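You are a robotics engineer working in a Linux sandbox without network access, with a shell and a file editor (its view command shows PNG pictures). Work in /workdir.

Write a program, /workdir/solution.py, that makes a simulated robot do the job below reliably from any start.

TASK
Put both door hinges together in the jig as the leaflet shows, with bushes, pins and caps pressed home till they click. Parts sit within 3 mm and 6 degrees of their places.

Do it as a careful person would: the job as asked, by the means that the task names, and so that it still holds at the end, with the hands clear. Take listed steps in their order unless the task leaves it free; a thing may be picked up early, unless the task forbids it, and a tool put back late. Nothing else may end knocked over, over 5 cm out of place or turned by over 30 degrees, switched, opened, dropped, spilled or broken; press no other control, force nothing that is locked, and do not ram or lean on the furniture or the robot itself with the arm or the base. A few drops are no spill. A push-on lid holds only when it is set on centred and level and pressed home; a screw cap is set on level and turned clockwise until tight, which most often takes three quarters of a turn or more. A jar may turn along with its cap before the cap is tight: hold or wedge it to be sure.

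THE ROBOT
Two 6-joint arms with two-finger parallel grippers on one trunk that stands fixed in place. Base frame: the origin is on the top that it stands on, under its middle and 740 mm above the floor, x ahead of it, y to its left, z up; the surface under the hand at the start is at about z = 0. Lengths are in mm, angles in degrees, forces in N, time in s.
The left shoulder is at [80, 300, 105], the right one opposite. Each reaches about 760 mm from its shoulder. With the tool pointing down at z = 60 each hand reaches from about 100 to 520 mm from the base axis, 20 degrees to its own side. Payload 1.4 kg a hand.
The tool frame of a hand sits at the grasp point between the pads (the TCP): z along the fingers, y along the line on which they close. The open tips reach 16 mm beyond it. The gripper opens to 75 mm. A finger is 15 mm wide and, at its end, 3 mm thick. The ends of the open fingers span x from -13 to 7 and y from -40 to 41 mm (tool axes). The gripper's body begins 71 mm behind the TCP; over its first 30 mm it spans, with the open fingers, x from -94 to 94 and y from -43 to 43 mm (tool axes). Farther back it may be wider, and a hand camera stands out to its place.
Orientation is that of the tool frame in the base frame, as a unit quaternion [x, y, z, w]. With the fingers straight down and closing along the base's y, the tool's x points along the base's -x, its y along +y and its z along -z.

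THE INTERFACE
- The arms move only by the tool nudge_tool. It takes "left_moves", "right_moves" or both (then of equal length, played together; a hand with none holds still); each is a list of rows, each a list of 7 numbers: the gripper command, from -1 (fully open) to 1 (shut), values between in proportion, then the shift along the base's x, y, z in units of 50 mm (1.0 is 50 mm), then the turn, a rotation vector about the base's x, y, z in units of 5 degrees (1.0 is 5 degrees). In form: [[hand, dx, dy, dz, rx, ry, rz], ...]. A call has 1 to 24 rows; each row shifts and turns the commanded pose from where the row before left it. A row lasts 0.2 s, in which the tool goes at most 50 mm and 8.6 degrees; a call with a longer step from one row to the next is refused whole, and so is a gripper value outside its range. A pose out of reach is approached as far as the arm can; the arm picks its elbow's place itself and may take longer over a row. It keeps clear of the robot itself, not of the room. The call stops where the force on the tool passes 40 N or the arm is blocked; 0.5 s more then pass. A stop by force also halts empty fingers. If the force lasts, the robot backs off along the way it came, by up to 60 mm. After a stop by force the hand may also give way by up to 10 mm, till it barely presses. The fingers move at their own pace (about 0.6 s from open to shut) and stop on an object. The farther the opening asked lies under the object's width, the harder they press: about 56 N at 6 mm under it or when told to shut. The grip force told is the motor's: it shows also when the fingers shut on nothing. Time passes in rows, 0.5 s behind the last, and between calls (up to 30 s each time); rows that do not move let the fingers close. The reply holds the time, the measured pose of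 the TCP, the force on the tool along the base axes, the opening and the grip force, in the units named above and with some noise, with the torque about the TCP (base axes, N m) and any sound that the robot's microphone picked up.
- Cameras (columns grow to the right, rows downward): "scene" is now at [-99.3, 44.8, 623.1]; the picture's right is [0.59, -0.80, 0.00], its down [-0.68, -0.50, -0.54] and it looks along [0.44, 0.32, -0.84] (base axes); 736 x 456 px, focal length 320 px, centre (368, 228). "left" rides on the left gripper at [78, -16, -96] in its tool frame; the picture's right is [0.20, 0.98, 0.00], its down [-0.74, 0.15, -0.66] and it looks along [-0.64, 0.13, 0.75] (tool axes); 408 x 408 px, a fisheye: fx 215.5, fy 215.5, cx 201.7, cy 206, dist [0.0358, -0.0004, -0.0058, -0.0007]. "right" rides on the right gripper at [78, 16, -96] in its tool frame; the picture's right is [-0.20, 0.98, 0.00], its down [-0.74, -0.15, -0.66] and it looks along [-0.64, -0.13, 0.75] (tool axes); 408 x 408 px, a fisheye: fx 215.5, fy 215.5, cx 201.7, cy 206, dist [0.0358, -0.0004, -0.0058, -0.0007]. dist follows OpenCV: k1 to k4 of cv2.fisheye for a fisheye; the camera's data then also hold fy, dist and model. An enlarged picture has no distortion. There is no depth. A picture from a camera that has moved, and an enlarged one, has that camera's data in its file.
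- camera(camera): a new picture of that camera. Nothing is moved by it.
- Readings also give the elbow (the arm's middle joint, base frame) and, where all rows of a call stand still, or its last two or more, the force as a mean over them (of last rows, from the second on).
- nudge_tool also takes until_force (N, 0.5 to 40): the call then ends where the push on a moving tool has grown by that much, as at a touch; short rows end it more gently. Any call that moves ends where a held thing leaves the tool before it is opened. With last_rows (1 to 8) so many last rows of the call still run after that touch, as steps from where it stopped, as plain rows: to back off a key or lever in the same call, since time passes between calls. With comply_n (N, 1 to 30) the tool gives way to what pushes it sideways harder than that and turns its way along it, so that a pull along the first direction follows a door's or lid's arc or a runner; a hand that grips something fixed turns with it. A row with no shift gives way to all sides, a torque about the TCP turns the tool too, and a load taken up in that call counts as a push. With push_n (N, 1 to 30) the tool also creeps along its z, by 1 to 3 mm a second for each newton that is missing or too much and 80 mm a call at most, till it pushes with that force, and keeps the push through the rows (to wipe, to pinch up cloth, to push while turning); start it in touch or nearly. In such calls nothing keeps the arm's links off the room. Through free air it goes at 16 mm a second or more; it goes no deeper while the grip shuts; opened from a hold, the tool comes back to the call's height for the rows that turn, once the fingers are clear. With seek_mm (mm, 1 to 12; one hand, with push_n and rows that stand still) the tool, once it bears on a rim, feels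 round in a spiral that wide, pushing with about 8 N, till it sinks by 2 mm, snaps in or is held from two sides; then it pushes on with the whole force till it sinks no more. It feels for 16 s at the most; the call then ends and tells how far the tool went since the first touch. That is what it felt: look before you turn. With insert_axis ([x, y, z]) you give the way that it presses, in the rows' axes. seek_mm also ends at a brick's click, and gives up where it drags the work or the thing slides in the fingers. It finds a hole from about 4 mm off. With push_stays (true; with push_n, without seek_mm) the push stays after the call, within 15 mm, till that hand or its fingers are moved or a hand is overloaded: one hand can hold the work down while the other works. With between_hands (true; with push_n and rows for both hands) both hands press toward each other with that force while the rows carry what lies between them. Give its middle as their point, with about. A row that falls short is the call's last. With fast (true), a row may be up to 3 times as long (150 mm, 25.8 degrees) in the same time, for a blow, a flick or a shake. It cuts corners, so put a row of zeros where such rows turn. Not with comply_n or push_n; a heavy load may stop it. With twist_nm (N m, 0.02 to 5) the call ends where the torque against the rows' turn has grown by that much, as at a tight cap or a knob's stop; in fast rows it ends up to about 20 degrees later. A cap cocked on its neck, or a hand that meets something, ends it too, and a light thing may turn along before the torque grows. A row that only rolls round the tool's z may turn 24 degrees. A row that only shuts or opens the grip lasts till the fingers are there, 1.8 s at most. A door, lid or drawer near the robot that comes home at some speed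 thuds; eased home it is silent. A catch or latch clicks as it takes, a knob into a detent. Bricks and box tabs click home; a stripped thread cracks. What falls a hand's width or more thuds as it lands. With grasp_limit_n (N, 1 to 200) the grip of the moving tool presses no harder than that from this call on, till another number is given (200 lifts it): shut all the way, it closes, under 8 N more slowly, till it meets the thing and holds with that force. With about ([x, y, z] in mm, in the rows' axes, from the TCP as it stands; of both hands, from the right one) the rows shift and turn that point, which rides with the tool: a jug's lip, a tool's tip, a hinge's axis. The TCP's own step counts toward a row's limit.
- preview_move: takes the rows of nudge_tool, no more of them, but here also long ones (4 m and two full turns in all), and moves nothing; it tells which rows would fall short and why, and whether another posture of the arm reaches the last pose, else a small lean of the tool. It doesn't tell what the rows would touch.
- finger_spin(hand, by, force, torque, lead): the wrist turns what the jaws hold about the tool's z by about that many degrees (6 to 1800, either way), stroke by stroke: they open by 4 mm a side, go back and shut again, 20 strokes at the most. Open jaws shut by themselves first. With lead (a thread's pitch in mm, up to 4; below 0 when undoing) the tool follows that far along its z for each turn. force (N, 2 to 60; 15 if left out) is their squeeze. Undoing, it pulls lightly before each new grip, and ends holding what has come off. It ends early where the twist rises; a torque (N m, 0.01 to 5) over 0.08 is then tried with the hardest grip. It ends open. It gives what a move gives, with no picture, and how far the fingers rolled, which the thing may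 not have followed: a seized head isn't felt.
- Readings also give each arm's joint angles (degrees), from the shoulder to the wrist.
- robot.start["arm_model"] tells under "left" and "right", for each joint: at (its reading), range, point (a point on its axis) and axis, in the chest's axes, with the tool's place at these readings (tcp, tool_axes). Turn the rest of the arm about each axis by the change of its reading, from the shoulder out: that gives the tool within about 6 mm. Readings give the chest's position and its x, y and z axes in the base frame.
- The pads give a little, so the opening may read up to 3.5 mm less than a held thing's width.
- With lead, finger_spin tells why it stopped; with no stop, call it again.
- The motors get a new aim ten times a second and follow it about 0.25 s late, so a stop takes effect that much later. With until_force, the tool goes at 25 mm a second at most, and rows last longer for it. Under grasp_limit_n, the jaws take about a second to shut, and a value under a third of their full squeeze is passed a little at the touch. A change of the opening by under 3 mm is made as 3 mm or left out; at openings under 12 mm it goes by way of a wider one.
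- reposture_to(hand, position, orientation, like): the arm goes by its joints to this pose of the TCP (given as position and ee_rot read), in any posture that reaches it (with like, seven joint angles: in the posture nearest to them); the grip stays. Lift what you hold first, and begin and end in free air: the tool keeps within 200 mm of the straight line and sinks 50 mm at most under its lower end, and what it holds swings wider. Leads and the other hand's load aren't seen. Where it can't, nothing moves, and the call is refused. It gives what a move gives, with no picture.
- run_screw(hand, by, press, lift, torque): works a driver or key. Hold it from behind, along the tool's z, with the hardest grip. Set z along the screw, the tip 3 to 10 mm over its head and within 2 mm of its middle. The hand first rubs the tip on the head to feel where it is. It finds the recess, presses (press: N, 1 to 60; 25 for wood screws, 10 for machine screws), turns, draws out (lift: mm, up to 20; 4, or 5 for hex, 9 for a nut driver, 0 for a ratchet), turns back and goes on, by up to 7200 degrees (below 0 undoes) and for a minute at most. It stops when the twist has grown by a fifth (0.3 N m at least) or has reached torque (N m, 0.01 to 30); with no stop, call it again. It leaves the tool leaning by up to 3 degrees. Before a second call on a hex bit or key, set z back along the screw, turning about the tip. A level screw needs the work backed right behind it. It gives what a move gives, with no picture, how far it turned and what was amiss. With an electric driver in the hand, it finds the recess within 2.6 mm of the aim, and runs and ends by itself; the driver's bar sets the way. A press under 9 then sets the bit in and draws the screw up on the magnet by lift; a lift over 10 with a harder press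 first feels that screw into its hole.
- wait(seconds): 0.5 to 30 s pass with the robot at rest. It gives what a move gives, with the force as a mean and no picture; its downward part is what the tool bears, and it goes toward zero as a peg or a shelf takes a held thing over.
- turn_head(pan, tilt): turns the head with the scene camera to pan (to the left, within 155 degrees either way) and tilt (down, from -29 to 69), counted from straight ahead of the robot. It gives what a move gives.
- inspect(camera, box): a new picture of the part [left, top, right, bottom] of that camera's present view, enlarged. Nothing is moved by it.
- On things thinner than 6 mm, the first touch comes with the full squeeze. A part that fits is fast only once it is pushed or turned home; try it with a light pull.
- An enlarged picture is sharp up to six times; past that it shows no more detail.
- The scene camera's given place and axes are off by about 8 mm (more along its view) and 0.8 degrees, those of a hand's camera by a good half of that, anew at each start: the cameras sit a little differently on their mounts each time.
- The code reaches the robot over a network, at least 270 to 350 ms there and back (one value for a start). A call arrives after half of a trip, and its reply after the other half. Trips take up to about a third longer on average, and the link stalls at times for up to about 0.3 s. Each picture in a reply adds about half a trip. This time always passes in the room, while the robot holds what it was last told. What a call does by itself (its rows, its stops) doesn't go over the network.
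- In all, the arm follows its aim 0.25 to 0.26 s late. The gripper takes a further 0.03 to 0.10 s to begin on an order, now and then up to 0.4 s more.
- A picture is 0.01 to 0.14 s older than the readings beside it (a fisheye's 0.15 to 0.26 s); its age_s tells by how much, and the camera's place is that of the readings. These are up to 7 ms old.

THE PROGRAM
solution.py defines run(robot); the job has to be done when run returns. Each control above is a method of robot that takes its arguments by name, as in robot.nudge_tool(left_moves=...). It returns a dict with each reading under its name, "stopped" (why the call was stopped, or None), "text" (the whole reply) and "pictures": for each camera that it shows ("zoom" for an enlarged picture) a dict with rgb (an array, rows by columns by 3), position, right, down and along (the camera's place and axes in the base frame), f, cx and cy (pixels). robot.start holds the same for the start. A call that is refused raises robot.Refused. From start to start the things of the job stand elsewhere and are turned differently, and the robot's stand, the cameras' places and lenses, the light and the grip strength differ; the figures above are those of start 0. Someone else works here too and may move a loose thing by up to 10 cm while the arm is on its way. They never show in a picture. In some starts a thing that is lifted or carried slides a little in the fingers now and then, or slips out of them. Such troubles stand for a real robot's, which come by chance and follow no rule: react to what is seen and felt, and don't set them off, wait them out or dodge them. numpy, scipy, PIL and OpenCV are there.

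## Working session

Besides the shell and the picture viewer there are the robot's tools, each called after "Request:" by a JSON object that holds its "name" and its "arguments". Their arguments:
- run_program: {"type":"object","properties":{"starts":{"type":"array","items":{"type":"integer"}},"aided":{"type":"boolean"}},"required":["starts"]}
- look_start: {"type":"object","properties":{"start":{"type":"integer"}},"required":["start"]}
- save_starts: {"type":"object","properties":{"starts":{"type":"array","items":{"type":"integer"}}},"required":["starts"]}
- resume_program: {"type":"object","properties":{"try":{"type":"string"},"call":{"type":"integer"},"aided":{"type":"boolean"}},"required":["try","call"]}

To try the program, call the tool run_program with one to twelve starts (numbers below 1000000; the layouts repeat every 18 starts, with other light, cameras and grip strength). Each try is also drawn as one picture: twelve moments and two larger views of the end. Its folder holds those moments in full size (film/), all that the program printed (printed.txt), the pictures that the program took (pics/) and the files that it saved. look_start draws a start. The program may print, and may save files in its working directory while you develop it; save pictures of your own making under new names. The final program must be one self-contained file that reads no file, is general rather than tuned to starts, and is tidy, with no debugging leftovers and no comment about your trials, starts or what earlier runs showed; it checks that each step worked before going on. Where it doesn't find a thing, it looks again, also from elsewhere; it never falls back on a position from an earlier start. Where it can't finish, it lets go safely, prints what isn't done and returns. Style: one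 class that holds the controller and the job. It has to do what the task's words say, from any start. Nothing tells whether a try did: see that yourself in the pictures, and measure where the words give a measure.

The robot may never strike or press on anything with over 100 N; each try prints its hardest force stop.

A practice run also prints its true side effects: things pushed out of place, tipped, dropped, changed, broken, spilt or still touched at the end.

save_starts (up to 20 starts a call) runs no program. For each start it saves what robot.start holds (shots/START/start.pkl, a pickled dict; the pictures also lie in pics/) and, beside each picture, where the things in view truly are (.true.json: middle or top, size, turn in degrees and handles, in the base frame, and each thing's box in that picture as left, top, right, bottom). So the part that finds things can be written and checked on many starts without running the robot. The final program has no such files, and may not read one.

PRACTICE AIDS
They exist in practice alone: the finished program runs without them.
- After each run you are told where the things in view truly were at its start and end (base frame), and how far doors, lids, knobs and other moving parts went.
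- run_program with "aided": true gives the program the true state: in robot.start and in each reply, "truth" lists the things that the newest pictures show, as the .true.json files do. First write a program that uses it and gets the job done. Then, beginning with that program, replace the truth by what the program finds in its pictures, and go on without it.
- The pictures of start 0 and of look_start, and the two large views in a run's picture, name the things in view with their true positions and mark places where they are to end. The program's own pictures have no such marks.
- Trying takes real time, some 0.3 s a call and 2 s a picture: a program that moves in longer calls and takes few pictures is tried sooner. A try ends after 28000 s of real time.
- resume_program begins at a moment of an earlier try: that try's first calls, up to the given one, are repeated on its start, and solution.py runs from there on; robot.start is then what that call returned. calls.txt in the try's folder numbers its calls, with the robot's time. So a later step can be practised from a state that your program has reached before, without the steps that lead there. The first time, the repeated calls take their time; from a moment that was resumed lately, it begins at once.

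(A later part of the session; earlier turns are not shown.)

```bash
cd /workdir; cat runs/017_start1/printed.txt | cut -c1-220 | sed -n '14,400p' | grep -v "see jig" | sed "s/'stops so far': '[^']*'//"
```

```text
!! goal room -8.875529961329875
===== body 0 left 5.827617324314694 16.0
   #16 see body 0    found 0.75 n 272 surprise 18.9 [ 3.09  3.63 -1.12 -1.44  0.02  0.03]
[True]
#17 near t=32 [292.5 187.1  47.2] err [-0.86 -0.05  0.67  0.07  0.31  0.29] F [-0.8, 0.1, 1.4] w 30.1 0.0 {}
   #18 see body 0    found 0.75 n 211 surprise  4.5 [-0.64 -1.07  0.1  -0.5   0.23  0.05]
   #18 see left      found 0.87 n 176 surprise  1.4 [ 0.72 -0.   -0.55 -0.07 -0.04  0.01]
[True, True]
      miss [ 0.07  0.34  0.77 -1.18 -0.04 -0.17] [-0.22  0.01  4.61]
      miss [ 0.08  0.4   0.71 -1.14  0.04  0.13] [-0.46 -0.43  4.59]
#20 at t=36 [293.5 186.3  37.1] err [-0.46 -0.43  4.59 -0.04  0.05  0.04] F [0.5, -1.9, 6.2] w 30.1 0.0 {}
#21 shut t=37 [293.4 186.   36.3] err [-0.54 -0.68  3.79  0.03  0.22  0.15] F [-0.4, 0.3, 6.5] w 15.7 52.8 {}
  in hand [-0.74  0.66 -3.87  0.23 -0.02 -0.15]
#22 lift t=39 [291.8 186.4  64.6] err  F [0.3, 0.7, -5.0] w 15.7 53.0 {}
   #23 see body 0    found 0.78 n 181 surprise  1.6 [ 0.06 -0.1  -0.95  0.12 -0.06 -0.34]
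[True] [-0.63  0.22 -4.45  0.35 -0.08 -0.49]
   #25 see body 0    found 0.73 n 182 surprise 11.3 [ 0.01 -0.4   0.21 -0.51 -0.12  0.01]
  body 0 off seat [-1.92 -5.69 32.56 -1.26  0.4  -0.19] in jig [-61.92   9.51  50.56]
      miss [ 0.04 -0.31  0.16 -0.15  0.2   0.01] [-0.69 -0.43 -0.9 ]
      miss [-0.   -0.31 -0.17  0.1   0.14  0.09] [-0.63  0.23 -2.39]
      miss [ 0.07 -0.37 -0.07 -0.28  0.17  0.01] [-1.62  1.09 -2.21]
#28 step t=47 [207.7  12.   76.8] err [-1.62  1.09 -2.21  0.54  0.5  -0.07] F [-1.3, 2.3, -4.3] w 15.7 53.2 {}
   #29 see body 0    found 0.75 n 182 surprise  0.2 [-0.03 -0.07  0.09  0.01 -0.02 -0.02]
  body 0 off seat [-2.74 -2.04 21.74 -0.52  0.76 -0.03] in jig [-62.74  13.16  39.74]
      miss [ 0.09 -0.16 -0.05  0.03  0.1   0.19] [-0.79 -0.35 -1.05]
      miss [-0.   -0.14 -0.12  0.    0.05  0.05] [-0.43  0.49 -1.25]
      miss [-0.   -0.18 -0.06 -0.07  0.04  0.12] [-0.42  0.46 -1.22]
#32 step t=51 [209.1  11.3  74.8] err [-0.42  0.46 -1.22  0.23  0.19  0.12] F [-1.1, 2.1, -4.6] w 15.7 53.0 {}
   #33 see body 0    found 0.72 n 182 surprise  0.3 [-0.04 -0.06  0.08  0.01 -0.02 -0.02]
  body 0 off seat [-0.22 -0.25 19.8  -0.1   0.15  0.09] in jig [-60.22  14.95  37.8 ]
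#34 down t=53 [209.1  10.9  66. ] err [-0.43  0.05 -1.02 -0.14 -0.05 -0.04] F [0.6, 0.5, -0.9] w 15.7 52.6 {}
   #35 see body 0    found 0.71 n 166 surprise  2.1 [-0.04 -0.16  0.13 -0.16  0.   -0.01]
  body 0 off seat [-0.34 -0.12 10.94  0.06 -0.07  0.05] in jig [-60.34  15.08  28.94]
#36 down t=56 [209.3  10.8  55. ] err [-0.25 -0.02  3.09 -0.12 -0.19  0.11] F [1.3, 0.2, 3.4] w 15.7 52.6 {}
   #37 see body 0    found 0.70 n 158 surprise  2.5 [-0.05 -0.12  0.05 -0.16  0.05 -0.01]
  body 0 off seat [-0.31 -0.02  0.2   0.12 -0.05  0.15] in jig [-60.31  15.18  18.2 ]
#39 open t=60 [209.8  10.6  56. ] err  F [-0.6, 1.0, -1.5] w 23.7 0.1 {}
   #41 see body 0    found 0.79 n 237 surprise  2.8 [-0.74 -0.42 -0.9  -1.23  0.19 -0.15]
  body 0 off seat [-0.45 -0.17  0.37 -0.98  0.05 -0.  ] in jig [-60.45  15.03  18.37]
   TRUTH body leaf [209.0, 10.0, 40.0] -90.0 [58.0, 65.0, 44.0] in jig [-58.65  33.69  39.85] {'tilt': 0, 'foot_top_z': [18.0, 62.0]}
===== bush 0 right 5.369829850847509 22
   #45 see bush 0    found 0.74 n 114 surprise  2.3 [-0.24  0.98  1.26 -0.42  0.3  -0.68]
[True]
#46 near t=71 [ 233.9 -400.1   71.5] err [-0.54  1.63 -0.77  0.09 -0.04 -0.13] F [-2.3, -0.8, 0.0] w 36.0 0.1 {}
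   #47 see bush 0    found 0.73 n 118 surprise  1.0 [ 0.87  0.43 -0.17  0.17 -0.12  0.58]
   #47 see right     found 0.81 n 172 surprise 10.2 [ 0.21 -0.08  0.23  0.33  0.12  0.21]
[True, True]
      miss [ 0.05 -0.14  0.12 -0.02 -0.07  0.08] [ 0.4  -0.26  0.02]
#48 at t=73 [ 234.7 -402.4   58.3] err [ 0.4  -0.26  0.02  0.07 -0.    0.04] F [-0.3, 0.1, 1.5] w 36.0 0.1 {}
#49 shut t=74 [ 234.6 -402.2   57.8] err [ 0.32 -0.08 -0.47  0.23  0.2   0.07] F [-0.1, 0.4, 1.2] w 20.6 53.3 {}
  in hand [ 0.17  0.12  0.48  0.17  0.25 -0.07]
#50 lift t=76 [ 233.  -402.1   87.5] err  F [1.5, -0.1, -2.2] w 20.6 52.6 {}
   #51 see bush 0    found 0.71 n 100 surprise  2.6 [-0.22  1.07 -0.29  0.64 -1.15  0.13]
[True] [ 0.24  1.03  0.52  0.81 -0.86  0.06]
   #53 see body 0    found 0.68 n 228 surprise  5.5 [-0.49  0.53 -0.61  0.03 -0.19  0.3 ]
   #53 see bush 0    found 0.72 n 100 surprise  2.4 [-0.06 -0.   -0.09 -0.21  0.14  0.07]
  bush 0 off seat [ 1.62  0.14 40.44  0.86  0.34  0.21] in jig [-58.93  15.47  62.42]
      miss [ 0.06  0.42 -0.79  0.37 -0.1  -0.11] [-0.79 -1.85 -1.03]
      miss [ 0.06  0.17 -0.52 -0.08  0.11  0.09] [-0.36 -2.75 -1.09]
      miss [ 0.07  0.21 -0.61  0.39 -0.25 -0.07] [-0.78 -0.85 -1.4 ]
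#56 step t=88 [188.6   9.   88.2] err [-0.78 -0.85 -1.4   0.1   0.23 -0.11] F [-1.0, -2.5, -0.5] w 20.6 52.9 {}
   #57 see body 0    found 0.71 n 200 surprise  5.5 [-0.31  0.02 -0.16  0.23 -0.12  0.22]
   #57 see bush 0    found 0.64 n 100 surprise  2.8 [ 0.03 -0.07 -0.06 -0.19  0.08  0.06]
  bush 0 off seat [ 1.05  0.98 30.72  0.03  0.16 -0.15] in jig [-59.54  16.3   52.75]
      miss [-0.1   0.22 -0.15  0.28  0.01  0.  ] [-0.32  0.7   0.47]
      miss [-0.1   0.17 -0.07  0.23 -0.01  0.05] [-0.29  0.88  0.57]
      miss [-0.11  0.13 -0.11  0.    0.03 -0.01] [-0.72 -0.22  0.25]
#60 step t=92 [188.8   9.6  86.4] err [-0.72 -0.22  0.25  0.01 -0.03  0.09] F [-2.8, -2.9, -0.5] w 20.6 52.9 {}
   #61 see body 0    found 0.70 n 186 surprise  8.7 [-0.11 -0.15  0.54  0.18 -0.04  0.2 ]
   #61 see bush 0    found 0.62 n 100 surprise  0.4 [ 0.1  -0.01  0.04 -0.04 -0.06 -0.14]
  bush 0 off seat [ 1.27 -1.13 28.25 -0.1  -0.26 -0.07] in jig [-59.33  14.14  50.39]
#62 down t=94 [189.    9.9  77.3] err [-0.46 -0.08 -0.48  0.15 -0.04 -0.08] F [-0.6, -0.3, 1.1] w 20.6 52.9 {}
   #63 see body 0    found 0.70 n 166 surprise  1.8 [-0.34  0.02 -0.32  0.06 -0.05  0.04]
   #63 see bush 0    found 0.57 n  73 surprise  0.9 [-0.39  0.13 -0.41 -0.07 -0.02 -0.14]
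  bush 0 off seat [-0.31  0.24 19.7   0.18  0.22 -0.22] in jig [-60.93  15.47  41.89]
#64 down t=97 [189.2  10.3  67.2] err [-0.16  0.37  1.26  0.14 -0.07  0.03] F [-0.1, 1.2, 4.5] w 20.6 52.7 {}
   #65 see body 0    found 0.75 n 109 surprise  5.1 [-0.48  0.04 -0.45  0.05 -0.12  0.17]
   #65 see bush 0    found 0.64 n  61 surprise  8.7 [ 1.25 -0.47  1.17 -0.04  0.15 -0.07]
  bush 0 off seat [-0.25  0.44  9.57  0.19  0.25 -0.06] in jig [-60.9   15.64  31.75]
#66 open t=99 [189.7  10.2  67.5] err  F [-0.9, 0.2, 3.2] w 29.8 0.0 {}
   #68 see body 0    found 0.70 n 109 surprise  5.2 [-0.67  0.33 -1.04  0.13 -0.18  0.09]
   #68 see bush 0    found 0.67 n  79 surprise  6.0 [ 1.5  -0.34 -7.3  -0.4  -0.65 -0.06]
  bush 0 off seat [ 1.03  0.01  2.22 -0.3  -0.31 -0.1 ] in jig [-59.66  15.23  24.32]
   TRUTH body leaf [209.0, 10.0, 40.0] -90.0 [58.0, 65.0, 44.0] in jig [-58.53  33.53  39.93] {'tilt': 0, 'foot_top_z': [18.0, 62.0]}
   TRUTH hinge bush [190.0, 10.0, 37.0] -136.0 [22.0, 22.0, 28.0] in jig [-58.2   14.53  36.92] {'tilt': 0, 'foot_top_z': [23.0, 51.0]}
      miss [ 0.2   0.12  0.18 -0.07 -0.03  0.18] [1.39 0.09 1.32]
      miss [ 0.12  0.05 -0.13 -0.05 -0.09  0.26] [ 0.31 -0.97 -0.17]
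      miss [ 0.03  0.1  -0.23  0.18 -0.09 -0.09] [-0.23 -0.22 -0.42]
#73 above t=107 [190.4  10.6  71.4] err [-0.23 -0.22  2.58  0.08  0.06 -0.12] F [-0.7, -1.1, -0.1] w 13.8 0.1 {}
#74 push 5 t=109 [191.8  14.4  70.2] err [ 1.13  3.59  1.45  0.8  -0.26 -0.14] F [1.3, 3.3, 5.9] w 13.8 0.0 {}
 [-0.02, 0.03, -0.01]
#75 push 10 t=111 [191.6  14.3  69.5] err [ 0.97  3.5   0.74  0.99 -0.34 -0.14] F [1.8, 2.5, 9.5] w 13.8 0.1 {}
 [-0.08, 0.04, 0.01]
#76 push 15 t=112 [191.2  14.   69.1] err [ 0.54  3.18  0.33  1.38 -0.46 -0.15] F [1.5, 2.2, 11.7] w 13.8 0.0 {}
 [-0.1, 0.03, 0.04]
#77 push 20 t=114 [191.2  14.   68.2] err [ 0.6   3.15 -0.59  1.91 -0.75 -0.16] F [0.5, 2.3, 15.9] w 13.8 0.1 {}
 [-0.14, 0.01, 0.06]
#78 push 30 t=116 [190.8  14.2  67.4] err [ 0.12  3.4  -1.41  2.74 -1.22 -0.01] F [0.6, 0.2, 23.3] w 13.8 0.1 {}
 [-0.2, -0.03, 0.05]
clock: 115.7
left_position: [284.3, 291.5, 119.2]
left_ee_rot: [-0.04, 0.999, -0.018, -0.022]
left_ft_force: [2.2, -0.5, -0.3]
left_mean force: [1.54, -0.07, 0.4]
left_moment: [0.06, -0.03, 0.01]
left_gripper_width: 23.7
left_grip_force: 0.0
left_joint angles: [-0.3, 1.4, 0.0, 105.0, 76.0, 87.9, 4.3]
left_elbow: [87.0, 299.9, 369.0]
right_position: [191.1, 15.9, 65.8]
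right_ee_rot: [-0.626, 0.779, 0.029, 0.02]
right_ft_force: [0.6, 0.2, 23.3]
right_mean force: [0.59, 1.17, 22.87]
right_moment: [-0.2, -0.03, 0.05]
right_gripper_width: 13.8
right_grip_force: 0.1
right_joint angles: [67.8, 22.5, 0.0, 90.5, 63.4, 88.1, -9.7]
right_elbow: [106.1, -187.9, 348.9]
right joints allow a turn about the tool's z of: [130.0, -110.0]
chest position: [-0.0, 0.1, 104.8]
chest axes: [[1.0, 0.0, 0.0002], [0.0, 1.0, 0.0], [-0.0002, 0.0, 1.0]]
head pan, tilt: [-9.1, 67.3]
#79 off t=117 [191.   14.9  68. ] err [  0.32   4.04 -25.82  -0.3   -0.04  -0.12] F [-1.3, -2.0, 8.4] w 13.8 0.1 {'heard': 'snap'}
   #80 see body 0    found 0.56 n 124 surprise 22.0 [-0.03  0.24 -0.34  0.36 -0.34  0.36]
   #80 see bush 0    found 0.65 n  53 surprise  4.8 [-0.16  0.35 -1.56  2.21  0.56  0.3 ]
  bush 0 off seat [0.96 0.28 0.83 1.89 0.24 0.19] in jig [-59.71  15.53  22.9 ]
!! goal room -8.875529961329875
   TRUTH body leaf [210.0, 10.0, 40.0] -90.0 [58.0, 65.0, 44.0] in jig [-58.81  34.48  39.94] {'tilt': 0, 'foot_top_z': [18.0, 62.0]}
   TRUTH hinge bush [190.0, 10.0, 36.0] -136.0 [22.0, 22.0, 28.0] in jig [-58.5   14.48  35.94] {'tilt': 0, 'foot_top_z': [22.0, 50.0]}
===== fork 0 left 5.6751443772593335 30
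   #84 see fork 0    found 0.83 n 323 surprise 10.6 [-4.5   8.55  0.82 -0.57  0.58 -0.67]
[True]
#85 near t=132 [ 30.  166.8  62.5] err [ 0.15  0.02  0.41 -0.33 -0.07  0.23] F [-1.9, -1.3, 1.6] w 43.7 0.0 {}
   #86 see fork 0    found 0.78 n 309 surprise  3.7 [ 0.01 -0.65  0.84 -0.21  0.19 -0.04]
   #86 see left      found 0.87 n 175 surprise  1.0 [-0.23  0.    0.19 -0.04  0.08 -0.09]
[True, True]
!! line row 1 (row 1: the arm would meet the robot's body; short by 5.0 mm and 1.0 degrees)
      miss [ 0.06  1.02  2.44 -3.36 -0.38  0.48] [ 1.02  0.51 13.2 ]
!! line row 1 (row 1: the arm would meet the robot's body; short by 5.0 mm and 1.0 degrees)
      miss [ 0.06  0.95  1.96 -2.76 -0.21  0.39] [ 0.54  0.58 10.86]
#88 at t=135 [ 30.7 167.5  58.9] err [ 0.54  0.58 10.86 -0.23 -0.12  0.33] F [-0.7, 1.6, 0.0] w 43.7 0.1 {'left hand out of reach, approached as far as the arm can': "row 1 (row 1: the arm would meet the robot's body; sh
#89 shut t=137 [ 30.8 167.5  58.9] err [ 0.63  0.57 10.77 -0.23 -0.12  0.08] F [0.1, 1.8, 1.7] w 29.4 53.6 {}
  in hand [  0.08  -0.81 -10.78  -0.03   0.26  -0.08]
#90 lift t=139 [ 32.  166.6  86.9] err  F [-0.3, 0.5, -4.8] w 29.4 53.3 {}
   #91 see fork 0    found 0.83 n 285 surprise  0.4 [ 0.33  0.14  0.4   0.12  0.22 -0.41]
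[True] [  0.44  -0.81 -10.61   0.09   0.47  -0.49]
   #93 see body 0    found 0.60 n  98 surprise 20.8 [ 0.85  0.09 -2.39  0.03  0.3  -0.1 ]
   #93 see fork 0    found 0.80 n 287 surprise  0.7 [ 0.05 -0.12 -0.1  -0.02  0.05 -0.1 ]
  fork 0 off seat [  4.79 -30.98  27.73  -0.48  -0.4   -0.37] in jig [-55.21 -15.78  40.23]
      miss [-0.41 -0.33  0.4  -0.33  0.54 -0.63] [ 0.51 -0.57 -0.25]
      miss [-0.25 -0.33  0.38 -0.16  0.23 -0.58] [ 0.72 -1.24 -0.09]
      miss [-0.18 -0.29  0.34 -0.16  0.23 -0.5 ] [ 0.32 -1.13 -0.1 ]
#96 step t=148 [136.7  13.2  82.7] err [ 0.32 -1.13 -0.1   0.09  0.24 -0.33] F [0.6, 0.1, -1.9] w 29.4 53.0 {}
   #97 see body 0    found 0.70 n  81 surprise 24.1 [ 0.31 -0.17 -4.    0.07  0.22 -0.03]
   #97 see fork 0    found 0.78 n 275 surprise  1.2 [ 0.13 -0.16 -0.16 -0.02 -0.03 -0.07]
  fork 0 off seat [  2.13 -31.14  11.43  -0.16  -0.14  -0.44] in jig [-57.87 -15.94  23.93]
      miss [-0.08 -0.05  0.21 -0.24  0.18 -0.16] [-0.13 -0.12  0.54]
#98 step t=151 [135.9  14.5  78.4] err [-0.13 -0.12  0.54  0.06  0.19 -0.08] F [0.7, 0.2, -0.9] w 29.4 52.4 {}
   #99 see body 0    found 0.67 n  77 surprise 23.3 [ 0.5  -0.   -3.75 -0.05  0.2   0.04]
   #99 see fork 0    found 0.80 n 275 surprise  0.1 [ 0.03 -0.07 -0.07 -0.03 -0.02 -0.01]
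  fork 0 off seat [  0.55 -32.38   7.43  -0.22  -0.05  -0.13] in jig [-59.45 -17.18  19.93]
#100 down t=153 [136.4  14.2  71.1] err [ 0.38 -0.38  2.14  0.84  0.23 -0.02] F [-0.3, -1.2, 4.1] w 29.4 52.9 {}
   #101 see body 0    found 0.69 n  71 surprise 24.0 [ 0.44  0.23 -2.74 -0.13  0.2   0.2 ]
   #101 see fork 0    found 0.77 n 246 surprise  0.7 [ 0.02 -0.15 -0.12 -0.06  0.04  0.03]
  fork 0 off seat [  0.01 -32.52  -0.1   -0.36   0.75  -0.1 ] in jig [-59.99 -17.32  12.4 ]
#102 down t=156 [147.9  14.1  71.2] err [-0.18 -0.34  2.2   0.5   0.32 -0.19] F [0.1, -2.2, -1.2] w 29.4 53.1 {}
   #103 see body 0    found 0.79 n  90 surprise 23.8 [ 0.52 -0.52 -3.54  0.08  0.19 -0.07]
   #103 see fork 0    found 0.80 n 224 surprise  0.0 [ 0.01 -0.04 -0.08 -0.02  0.01 -0.  ]
  fork 0 off seat [  0.03 -19.82  -0.04  -0.38   0.44  -0.1 ] in jig [-59.97  -4.62  12.46]
#104 down t=159 [156.8  14.4  70.5] err [-3.1   0.07  1.54  0.48  0.31 -0.55] F [-2.2, 2.0, 0.4] w 29.4 53.3 {}
   #105 see body 0    found 0.66 n  80 surprise 17.1 [ 0.56 -0.48 -1.73 -0.13  0.23  0.14]
   #105 see fork 0    found 0.81 n 211 surprise  0.7 [ 0.02 -0.1  -0.1  -0.06 -0.07 -0.  ]
  fork 0 off seat [  0.09 -11.73  -0.57  -0.4    0.36  -0.71] in jig [-59.91   3.47  11.93]
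#106 down t=161 [168.3  13.6  70.6] err [-2.57 -0.52  1.71  0.31  0.61 -0.55] F [-3.6, 2.8, 0.1] w 29.4 52.6 {}
   #107 see body 0    found 0.61 n  31 surprise 10.1 [ 0.51 -0.31 -1.43 -0.07  0.1  -0.18]
   #107 see fork 0    found 0.79 n 222 surprise  0.7 [ 0.02  0.02  0.01  0.07 -0.06 -0.01]
  fork 0 off seat [ 0.06 -0.19 -0.82 -0.73  0.34 -0.47] in jig [-59.94  15.01  11.68]
#109 open t=165 [168.6  12.5  72.3] err  F [-0.5, 0.1, 0.0] w 37.4 0.0 {}
   #111 see body 0    found 0.97 n  22 surprise  3.0 [ 0.03 -0.34 -1.65 -0.   -0.02 -0.06]
   #111 see fork 0    found 0.78 n 301 surprise  4.9 [-1.66 -0.12 -2.23  0.15  0.04 -0.05]
  fork 0 off seat [ 0.32  0.32 -0.19 -0.66  0.09 -0.52] in jig [-59.68  15.52  12.31]
   TRUTH body leaf [210.0, 10.0, 40.0] -90.0 [58.0, 65.0, 44.0] in jig [-57.14  34.78  39.74] {'tilt': 0, 'foot_top_z': [18.0, 62.0]}
   TRUTH forked door leaf [172.0, 10.0, 45.0] -90.0 [58.0, 64.0, 65.0] in jig [-56.57  -3.22  44.77] {'tilt': 0, 'foot_top_z': [12.0, 77.0]}
   TRUTH hinge bush [190.0, 10.0, 36.0] -136.0 [22.0, 22.0, 28.0] in jig [-56.84  14.78  35.75] {'tilt': 0, 'foot_top_z': [22.0, 50.0]}
===== pin 0 right 5.0494852499798695 18
   #116 see pin 0     found 0.26 n 150 surprise 13.1 [-7.76  3.55 -2.24 -0.34  0.5   1.03]
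[False]
#117 near t=180 [ 256.6 -444.8   40.9] err [ -3.24   1.21 -37.78   1.38   2.45  -0.05] F [0.5, -0.2, 5.6] w 31.7 0.0 {}
   #118 see pin 0     found 0.27 n 121 surprise 13.1 [-8.86  6.16 -0.44  0.22  0.77  1.36]
   #118 see right     found 0.74 n 172 surprise  6.1 [ 0.99  0.06 -0.57  0.23 -0.06 -0.03]
[False, True]
      miss [-0.11 -3.5  -2.44  3.15  0.29 -0.05] [ -2.85   1.68 -24.21]
      miss [-0.11 -3.48 -2.54  3.28  0.62 -0.21] [ -3.34   0.97 -24.52]
#120 at t=184 [ 256.5 -445.1   40.1] err [ -3.34   0.97 -24.52   1.13   2.57  -0.18] F [0.1, 1.5, 14.8] w 31.7 0.1 {}
#121 shut t=185 [ 257.9 -446.7   40.1] err [ -1.93  -0.64 -24.54   0.84   2.29  -0.15] F [-0.9, -0.1, 13.0] w 1.4 52.5 {}
  in hand [-3.2  -0.96 24.76  0.24  2.43  0.15]
#122 lift t=187 [ 257.5 -447.7   40.5] err  F [-3.0, 2.3, 8.4] w 1.4 52.9 {}
   #123 see pin 0     found 0.37 n  22 surprise 15.8 [-9.33  8.63  0.41  0.09  0.29  1.8 ]
[False] [-3.2  -0.96 24.76  0.24  2.43  0.15]
   #126 see fork 0    found 0.77 n 253 surprise  6.6 [-0.32  0.14  0.05  0.35  0.09  0.31]
   #126 see pin 0     found 0.68 n   9 surprise  1.9 [-0.06 -0.17 -0.06 -1.38  0.58  0.04]
  pin 0 off seat [ 1.11  2.81 26.89  0.32 -1.54 -0.25] in jig [-58.63  18.48  39.99]
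      miss [-0.22 -1.66 -2.85  3.43  1.15 -0.19] [  2.03  -0.18 -21.63]
      miss [-0.22 -1.55 -3.03  3.61  1.2  -0.23] [  2.07  -0.29 -21.85]
      miss [-0.16 -1.1  -3.61  4.18  1.19 -0.19] [  2.31  -0.57 -21.84]
#129 step t=204 [193.2   7.5  75.6] err [  2.31  -0.57 -21.84  -0.93  -0.87  -0.17] F [0.3, -0.6, 9.7] w 1.4 53.3 {}
   #130 see fork 0    found 0.77 n 263 surprise  2.3 [-0.04  0.02  0.09  0.01 -0.04  0.21]
   #130 see pin 0     found 0.44 n  37 surprise  8.3 [ 5.41  5.76 -0.2  -1.42  0.86  1.54]
  pin 0 off seat [ 0.99  3.   27.14  0.96 -0.86 -0.13] in jig [-58.77  18.67  40.29]
      miss [-0.13 -0.71 -3.4   3.9   1.24 -0.18] [  2.58  -0.91 -18.76]
      miss [-0.17 -0.65 -3.41  3.95  1.32 -0.26] [  2.59  -0.7  -18.47]
      miss [-0.18 -0.64 -3.42  3.95  1.32 -0.28] [  2.49  -0.69 -18.47]
#133 step t=211 [193.3   7.4  75.6] err [  2.49  -0.69 -18.47  -0.58  -1.14  -0.27] F [-0.8, -2.4, 10.4] w 1.4 52.8 {}
   #134 see fork 0    found 0.77 n 263 surprise  1.3 [-0.16  0.14 -0.21  0.09 -0.02  0.08]
   #134 see pin 0     found 0.00 n   0 surprise  2.5 [ 2.45  4.53  0.07 -0.43  0.28  1.23]
  pin 0 off seat [ 0.82  3.04 27.05  1.12 -0.54 -0.21] in jig [-58.95  18.71  40.2 ]
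#135 down t=213 [193.7   7.4  75.2] err [ 2.83 -0.63 -9.31 -0.55 -1.11 -0.21] F [0.3, -0.5, 17.3] w 1.4 53.0 {}
   #136 see fork 0    found 0.77 n 264 surprise  7.9 [-0.14  0.37 -0.48 -0.01  0.02  0.1 ]
   #136 see pin 0     found 0.47 n  37 surprise 10.6 [ 3.65  6.78 -0.81 -0.74  2.19  1.72]
  pin 0 off seat [ 4.72  9.91 26.37  0.38  1.65  1.56] in jig [-55.06  25.56  39.51]
#137 down t=216 [191.2   9.4  74. ] err [ 7.13 -4.34  4.87 -0.54 -2.73  0.02] F [0.3, -3.3, 25.8] w 1.4 53.2 {}
   #138 see fork 0    found 0.77 n 236 surprise  2.3 [-0.21 -0.01 -0.54  0.05  0.07  0.01]
   #138 see pin 0     found 0.41 n  28 surprise 21.1 [-0.92  0.08 -0.31  1.14  0.45 -0.75]
  pin 0 off seat [ 5.52 10.53 26.68  3.09 -0.61  0.02] in jig [-54.28  26.15  39.8 ]
#139 down t=220 [191.1   7.   70.3] err [ 7.26 -6.44 13.16 -1.21 -3.43  0.16] F [-0.7, -4.0, 33.0] w 1.4 53.3 {}
   #140 see fork 0    found 0.57 n 245 surprise 37.0 [ 1.81 -1.32  1.58  0.06  0.31  0.17]
   #140 see pin 0     found 0.46 n  21 surprise 17.8 [-1.04 -0.08 -0.42  0.7   0.34 -0.21]
  pin 0 off seat [ 3.07  9.79 22.9   3.99 -0.1  -0.2 ] in jig [-56.72  25.32  36.01]
#141 open t=222 [196.7  10.6  78.3] err  F [-0.7, -2.8, 5.2] w 26.4 0.2 {'stopped': 'stopped in row 1 (right hand): the force on the tool passed its limit at 40 N (the readings are from after the stop); the commanded pos
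   #143 see fork 0    found 0.42 n 265 surprise 10.7 [-0.66 -0.02  0.07  0.13  0.03  0.06]
   #143 see pin 0     found 0.20 n 117 surprise 24.3 [ 0.14 -4.94 -5.02  2.3   0.11 -0.17]
  pin 0 off seat [ 2.32 14.85 29.44  5.31  0.37 -0.13] in jig [-57.46  30.38  42.53]
   TRUTH body leaf [210.0, 10.0, 40.0] -90.0 [58.0, 65.0, 44.0] in jig [-57.24  33.97  39.81] {'tilt': 0, 'foot_top_z': [18.0, 62.0]}
   TRUTH forked door leaf [168.0, 10.0, 45.0] -90.0 [58.0, 64.0, 65.0] in jig [-56.78  -8.02  44.85] {'tilt': 0, 'foot_top_z': [12.0, 77.0]}
   TRUTH hinge bush [190.0, 10.0, 36.0] -136.0 [22.0, 22.0, 28.0] in jig [-57.03  13.97  35.83] {'tilt': 0, 'foot_top_z': [22.0, 50.0]}
      miss [-0.62 -0.16 -0.84  0.26 -1.03 -0.2 ] [-7.13  0.59 -4.17]
      miss [-0.61 -0.11 -0.88  0.4  -1.02 -0.21] [-6.91  1.01 -4.19]
      miss [-0.45 -0.08 -1.06  0.39 -1.02 -0.04] [-6.25 -0.15 -4.65]
#148 above t=230 [194.9   9.1 110.8] err [-6.25 -0.15 -1.65 -0.29  1.24  0.4 ] F [-1.1, 0.0, 0.1] w 0.0 40.8 {}
#149 push 5 t=232 [195.3   9.5 102. ] err [ -5.81   0.28 -10.49  -0.21   1.15   0.4 ] F [-0.9, -0.4, 0.2] w 0.0 40.8 {}
 [0.0, 0.02, -0.05]
#150 push 10 t=234 [194.9   9.8  85.9] err [ -6.26   0.57 -26.55   0.03   1.04   0.39] F [0.3, 1.5, 1.0] w 0.0 40.6 {}
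 [-0.03, 0.01, 0.0]
#151 push 15 t=235 [195.1  10.6  75. ] err [ -5.99   1.39 -37.47   0.95   0.72   0.44] F [0.8, 0.1, 9.4] w 0.0 40.5 {}
 [-0.09, 0.02, -0.03]
#152 push 20 t=237 [195.2  10.3  74.4] err [ -5.96   1.1  -38.1    1.48   0.42   0.36] F [1.3, 3.1, 15.4] w 0.0 40.3 {}
 [-0.14, 0.04, 0.01]
#153 push 30 t=239 [194.9   9.9  73.5] err [ -6.21   0.66 -38.96   2.55  -0.02   0.38] F [0.8, 1.4, 24.2] w 0.0 40.9 {}
 [-0.19, 0.08, 0.01]
clock: 238.7
left_position: [281.2, 292.7, 119.8]
left_ee_rot: [-0.036, 0.999, -0.017, -0.026]
left_ft_force: [0.0, -0.4, 0.3]
left_mean force: [0.11, -0.16, -0.08]
left_moment: [-0.02, 0.0, 0.01]
left_gripper_width: 37.4
left_grip_force: 0.2
left_joint angles: [-0.3, 1.2, 0.0, 105.2, 76.6, 88.0, 3.8]
left_elbow: [86.1, 299.9, 369.0]
right_position: [194.3, 10.8, 71.2]
right_ee_rot: [-0.62, 0.784, 0.033, 0.008]
right_ft_force: [0.8, 1.4, 24.2]
right_mean force: [1.11, 1.77, 22.42]
right_moment: [-0.19, 0.08, 0.01]
right_gripper_width: 0.0
right_grip_force: 40.9
right_joint angles: [66.5, 22.6, 0.0, 89.3, 65.6, 87.1, -10.1]
right_elbow: [107.9, -188.9, 349.2]
right joints allow a turn about the tool's z of: [130.0, -110.0]
chest position: [-0.0, 0.1, 104.8]
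chest axes: [[1.0, 0.0, 0.0002], [0.0, 1.0, 0.0], [-0.0002, 0.0, 1.0]]
head pan, tilt: [-9.1, 67.3]
stops so far: 1, the hardest at 40 N
#154 off t=241 [199.4   8.4  90.7] err [ -1.77  -0.76 -46.74  -2.78   1.13  -0.02] F [-2.3, -1.8, -0.6] w 0.0 40.4 {}
   #155 see fork 0    found 0.38 n 286 surprise  3.9 [ 0.11 -0.24  0.85 -0.04 -0.08  0.09]
   #155 see pin 0     found 0.30 n  51 surprise 11.5 [-0.74 -0.25 14.31  1.71 -1.8  -0.13]
  pin 0 off seat [ 2.3  14.88 29.41  5.29  0.37 -0.12] in jig [-57.48  30.42  42.5 ]
   TRUTH body leaf [210.0, 10.0, 40.0] -90.0 [58.0, 65.0, 44.0] in jig [-57.17  33.69  39.84] {'tilt': 0, 'foot_top_z': [18.0, 62.0]}
   TRUTH forked door leaf [168.0, 10.0, 45.0] -90.0 [58.0, 64.0, 65.0] in jig [-56.76  -8.31  44.88] {'tilt': 0, 'foot_top_z': [12.0, 77.0]}
   TRUTH hinge bush [190.0, 10.0, 36.0] -136.0 [22.0, 22.0, 28.0] in jig [-56.98  13.69  35.86] {'tilt': 0, 'foot_top_z': [22.0, 50.0]}
===== roller 0 right 7.268565992828924 24
   #158 see roller 0  found 0.05 n  88 surprise 15.1 [-7.67 -8.71 -0.43 -0.18  0.21  2.17]
[False]
#159 near t=251 [ 207.7 -364.5   39. ] err [ -4.04  -1.64 -15.03   1.28   2.38  -0.18] F [0.1, 0.0, 27.1] w 38.1 0.1 {}
   #160 see roller 0  found 0.05 n  89 surprise  0.4 [ 0.43 -1.89  0.06 -0.02 -0.03  0.51]
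   #160 see right     found 0.73 n 175 surprise  1.8 [ 0.22  0.08 -0.05  0.01  0.1   0.1 ]
[False, True]
!! line stopped in row 1 (right hand): the force on the tool passed its limit at 42 N (the readings are from after the stop); the commanded pose is now the measured one
      miss [ 1.   -2.41  1.26 -3.03  0.09  0.71] [-8.85  0.56  0.92]
      miss [ 0.34 -0.13 -0.14 -1.6   0.41  0.3 ] [-7.86  1.34  0.45]
#162 at t=254 [ 203.8 -361.4   40.5] err [-7.86  1.34  0.45  0.49  1.85 -0.03] F [-1.0, -3.3, 5.6] w 37.8 0.0 {}
#163 shut t=256 [ 204.7 -362.1   40.6] err [-6.95  0.65  0.57  0.16  1.26  0.14] F [-0.5, -1.3, 6.6] w 15.0 52.7 {}
  in hand [-6.84 -2.78 -0.39 -0.45  1.18 -0.14]
#164 lift t=257 [ 207.  -364.    67.3] err  F [0.5, 0.0, -2.1] w 15.0 52.8 {}
   #165 see roller 0  found 0.08 n  70 surprise 19.4 [11.78  2.2  -0.51 -0.81 -0.67 -0.35]
[False] [-6.84 -2.78 -0.39 -0.45  1.18 -0.14]
   #167 see fork 0    found 0.42 n 181 surprise  1.4 [-0.18 -0.04 -0.01  0.07 -0.07 -0.03]
   #167 see roller 0  found 0.09 n  70 surprise 18.4 [11.76  1.96 -0.35 -0.41 -0.41 -0.28]
  roller 0 off seat [ 2.71  3.45 29.11  0.08  1.14 -0.16] in jig [-56.97  -8.79  85.92]
      miss [ 0.81  1.32 -1.6   1.44 -0.22  0.55] [ 3.82 -2.26  0.02]
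      miss [ 0.77  1.2  -1.58  1.38 -0.18  0.51] [ 3.62 -2.34 -0.48]
      miss [ 0.83  1.11 -1.52  1.31 -0.24  0.57] [ 3.82 -2.44 -0.68]
#170 step t=268 [170.    2.6 100.8] err [ 3.82 -2.44 -0.68  0.93 -0.06 -0.26] F [0.6, -1.7, 0.1] w 15.0 53.1 {}
   #171 see fork 0    found 0.43 n 174 surprise  2.1 [-0.17  0.08  0.04  0.05 -0.09 -0.09]
   #171 see roller 0  found 0.11 n  67 surprise 17.7 [11.2   2.48 -0.65  0.36 -0.05 -0.36]
  roller 0 off seat [ 1.46  3.95 25.09  0.04  1.05 -0.23] in jig [-58.22  -8.28  81.9 ]
      miss [ 0.66  1.21 -1.94  1.56 -0.16  0.6 ] [ 2.93 -3.02 -1.85]
      miss [ 0.68  1.12 -1.93  1.64 -0.16  0.61] [ 3.12 -2.72 -2.35]
      miss [ 0.67  1.11 -1.86  1.59 -0.16  0.61] [ 3.12 -2.62 -2.15]
#174 step t=273 [169.4   2.5  96.3] err [ 3.12 -2.62 -2.15  0.83 -0.11 -0.07] F [-0.5, -0.7, 0.0] w 15.0 53.0 {}
   #175 see fork 0    found 0.43 n 160 surprise  3.1 [-0.19  0.09  0.03  0.13 -0.13 -0.02]
   #175 see roller 0  found 0.11 n  68 surprise 18.8 [11.45  2.57 -0.85  0.02 -0.48 -0.4 ]
  roller 0 off seat [ 2.49  3.63 20.84  0.17  0.77 -0.1 ] in jig [-57.19  -8.6   77.64]
#176 down t=276 [169.5   2.4  95.2] err [ 3.18 -2.69  5.74  1.23 -0.28 -0.11] F [0.9, 2.3, 8.3] w 15.0 53.0 {}
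   #177 see fork 0    found 0.45 n 161 surprise  1.4 [-0.4   0.2  -0.53  0.07 -0.08  0.05]
   #177 see roller 0  found 0.12 n  65 surprise 19.9 [12.24  3.12 -0.18  0.02 -0.54 -0.56]
  roller 0 off seat [ 2.34  3.7  20.3   0.34  1.24 -0.12] in jig [-57.34  -8.53  77.11]
#178 down t=279 [169.7   2.3  95. ] err [ 3.35 -2.78 17.52  2.12 -0.58 -0.05] F [1.0, 2.2, 15.8] w 15.0 52.8 {}
   #179 see fork 0    found 0.42 n 178 surprise  2.3 [-0.43 -0.   -0.54  0.04 -0.09  0.05]
   #179 see roller 0  found 0.11 n  68 surprise 19.6 [11.75  2.66 -0.64 -0.63 -0.43 -0.46]
  roller 0 off seat [ 2.26  3.7  20.24  0.6   2.11 -0.09] in jig [-57.42  -8.53  77.05]
#180 open t=281 [173.4   0.7  95.7] err  F [1.9, 0.8, 14.1] w 31.8 0.1 {}
   #182 see fork 0    found 0.38 n 179 surprise  6.6 [-0.42 -0.28 -0.13 -0.01 -0.09  0.13]
   #182 see roller 0  found 0.07 n  88 surprise 19.7 [12.65  3.19 -1.29  0.21  1.1  -0.52]
  roller 0 off seat [ 3.64  7.71 20.3   1.74  1.84 -0.14] in jig [-56.03  -4.52  77.11]
   TRUTH body leaf [210.0, 10.0, 40.0] -90.0 [58.0, 65.0, 44.0] in jig [-57.14  33.69  39.82] {'tilt': 0, 'foot_top_z': [18.0, 62.0]}
   TRUTH forked door leaf [166.0, 10.0, 45.0] -90.0 [58.0, 64.0, 65.0] in jig [-56.7  -10.31  44.86] {'tilt': 0, 'foot_top_z': [12.0, 77.0]}
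   TRUTH hinge bush [190.0, 10.0, 36.0] -136.0 [22.0, 22.0, 28.0] in jig [-56.94  13.69  35.84] {'tilt': 0, 'foot_top_z': [22.0, 50.0]}
   TRUTH roller cap [171.0, 8.0, 63.0] -142.0 [16.0, 16.0, 13.0] in jig [-54.74  -5.27  62.85] {'tilt': 0, 'foot_top_z': [56.0, 69.0]}
Traceback (most recent call last):
  File "solution.py", line 1075, in run
    try: main(r)
         ~~~~^^^
  File "solution.py", line 1035, in main
    n='cap 0'; c=d.plan(n); h=c.hand; d.pick(n,c)
                 ~~~~~~^^^
  File "solution.py", line 958, in plan
    c=s.best_carry(n,g,a,b); print('=====',n,c.hand,c.cost,c.width); return c
                                             ^^^^^^
AttributeError: 'types.SimpleNamespace' object has no attribute 'hand'

real 158 s, cpu 29 s, 184 calls
```

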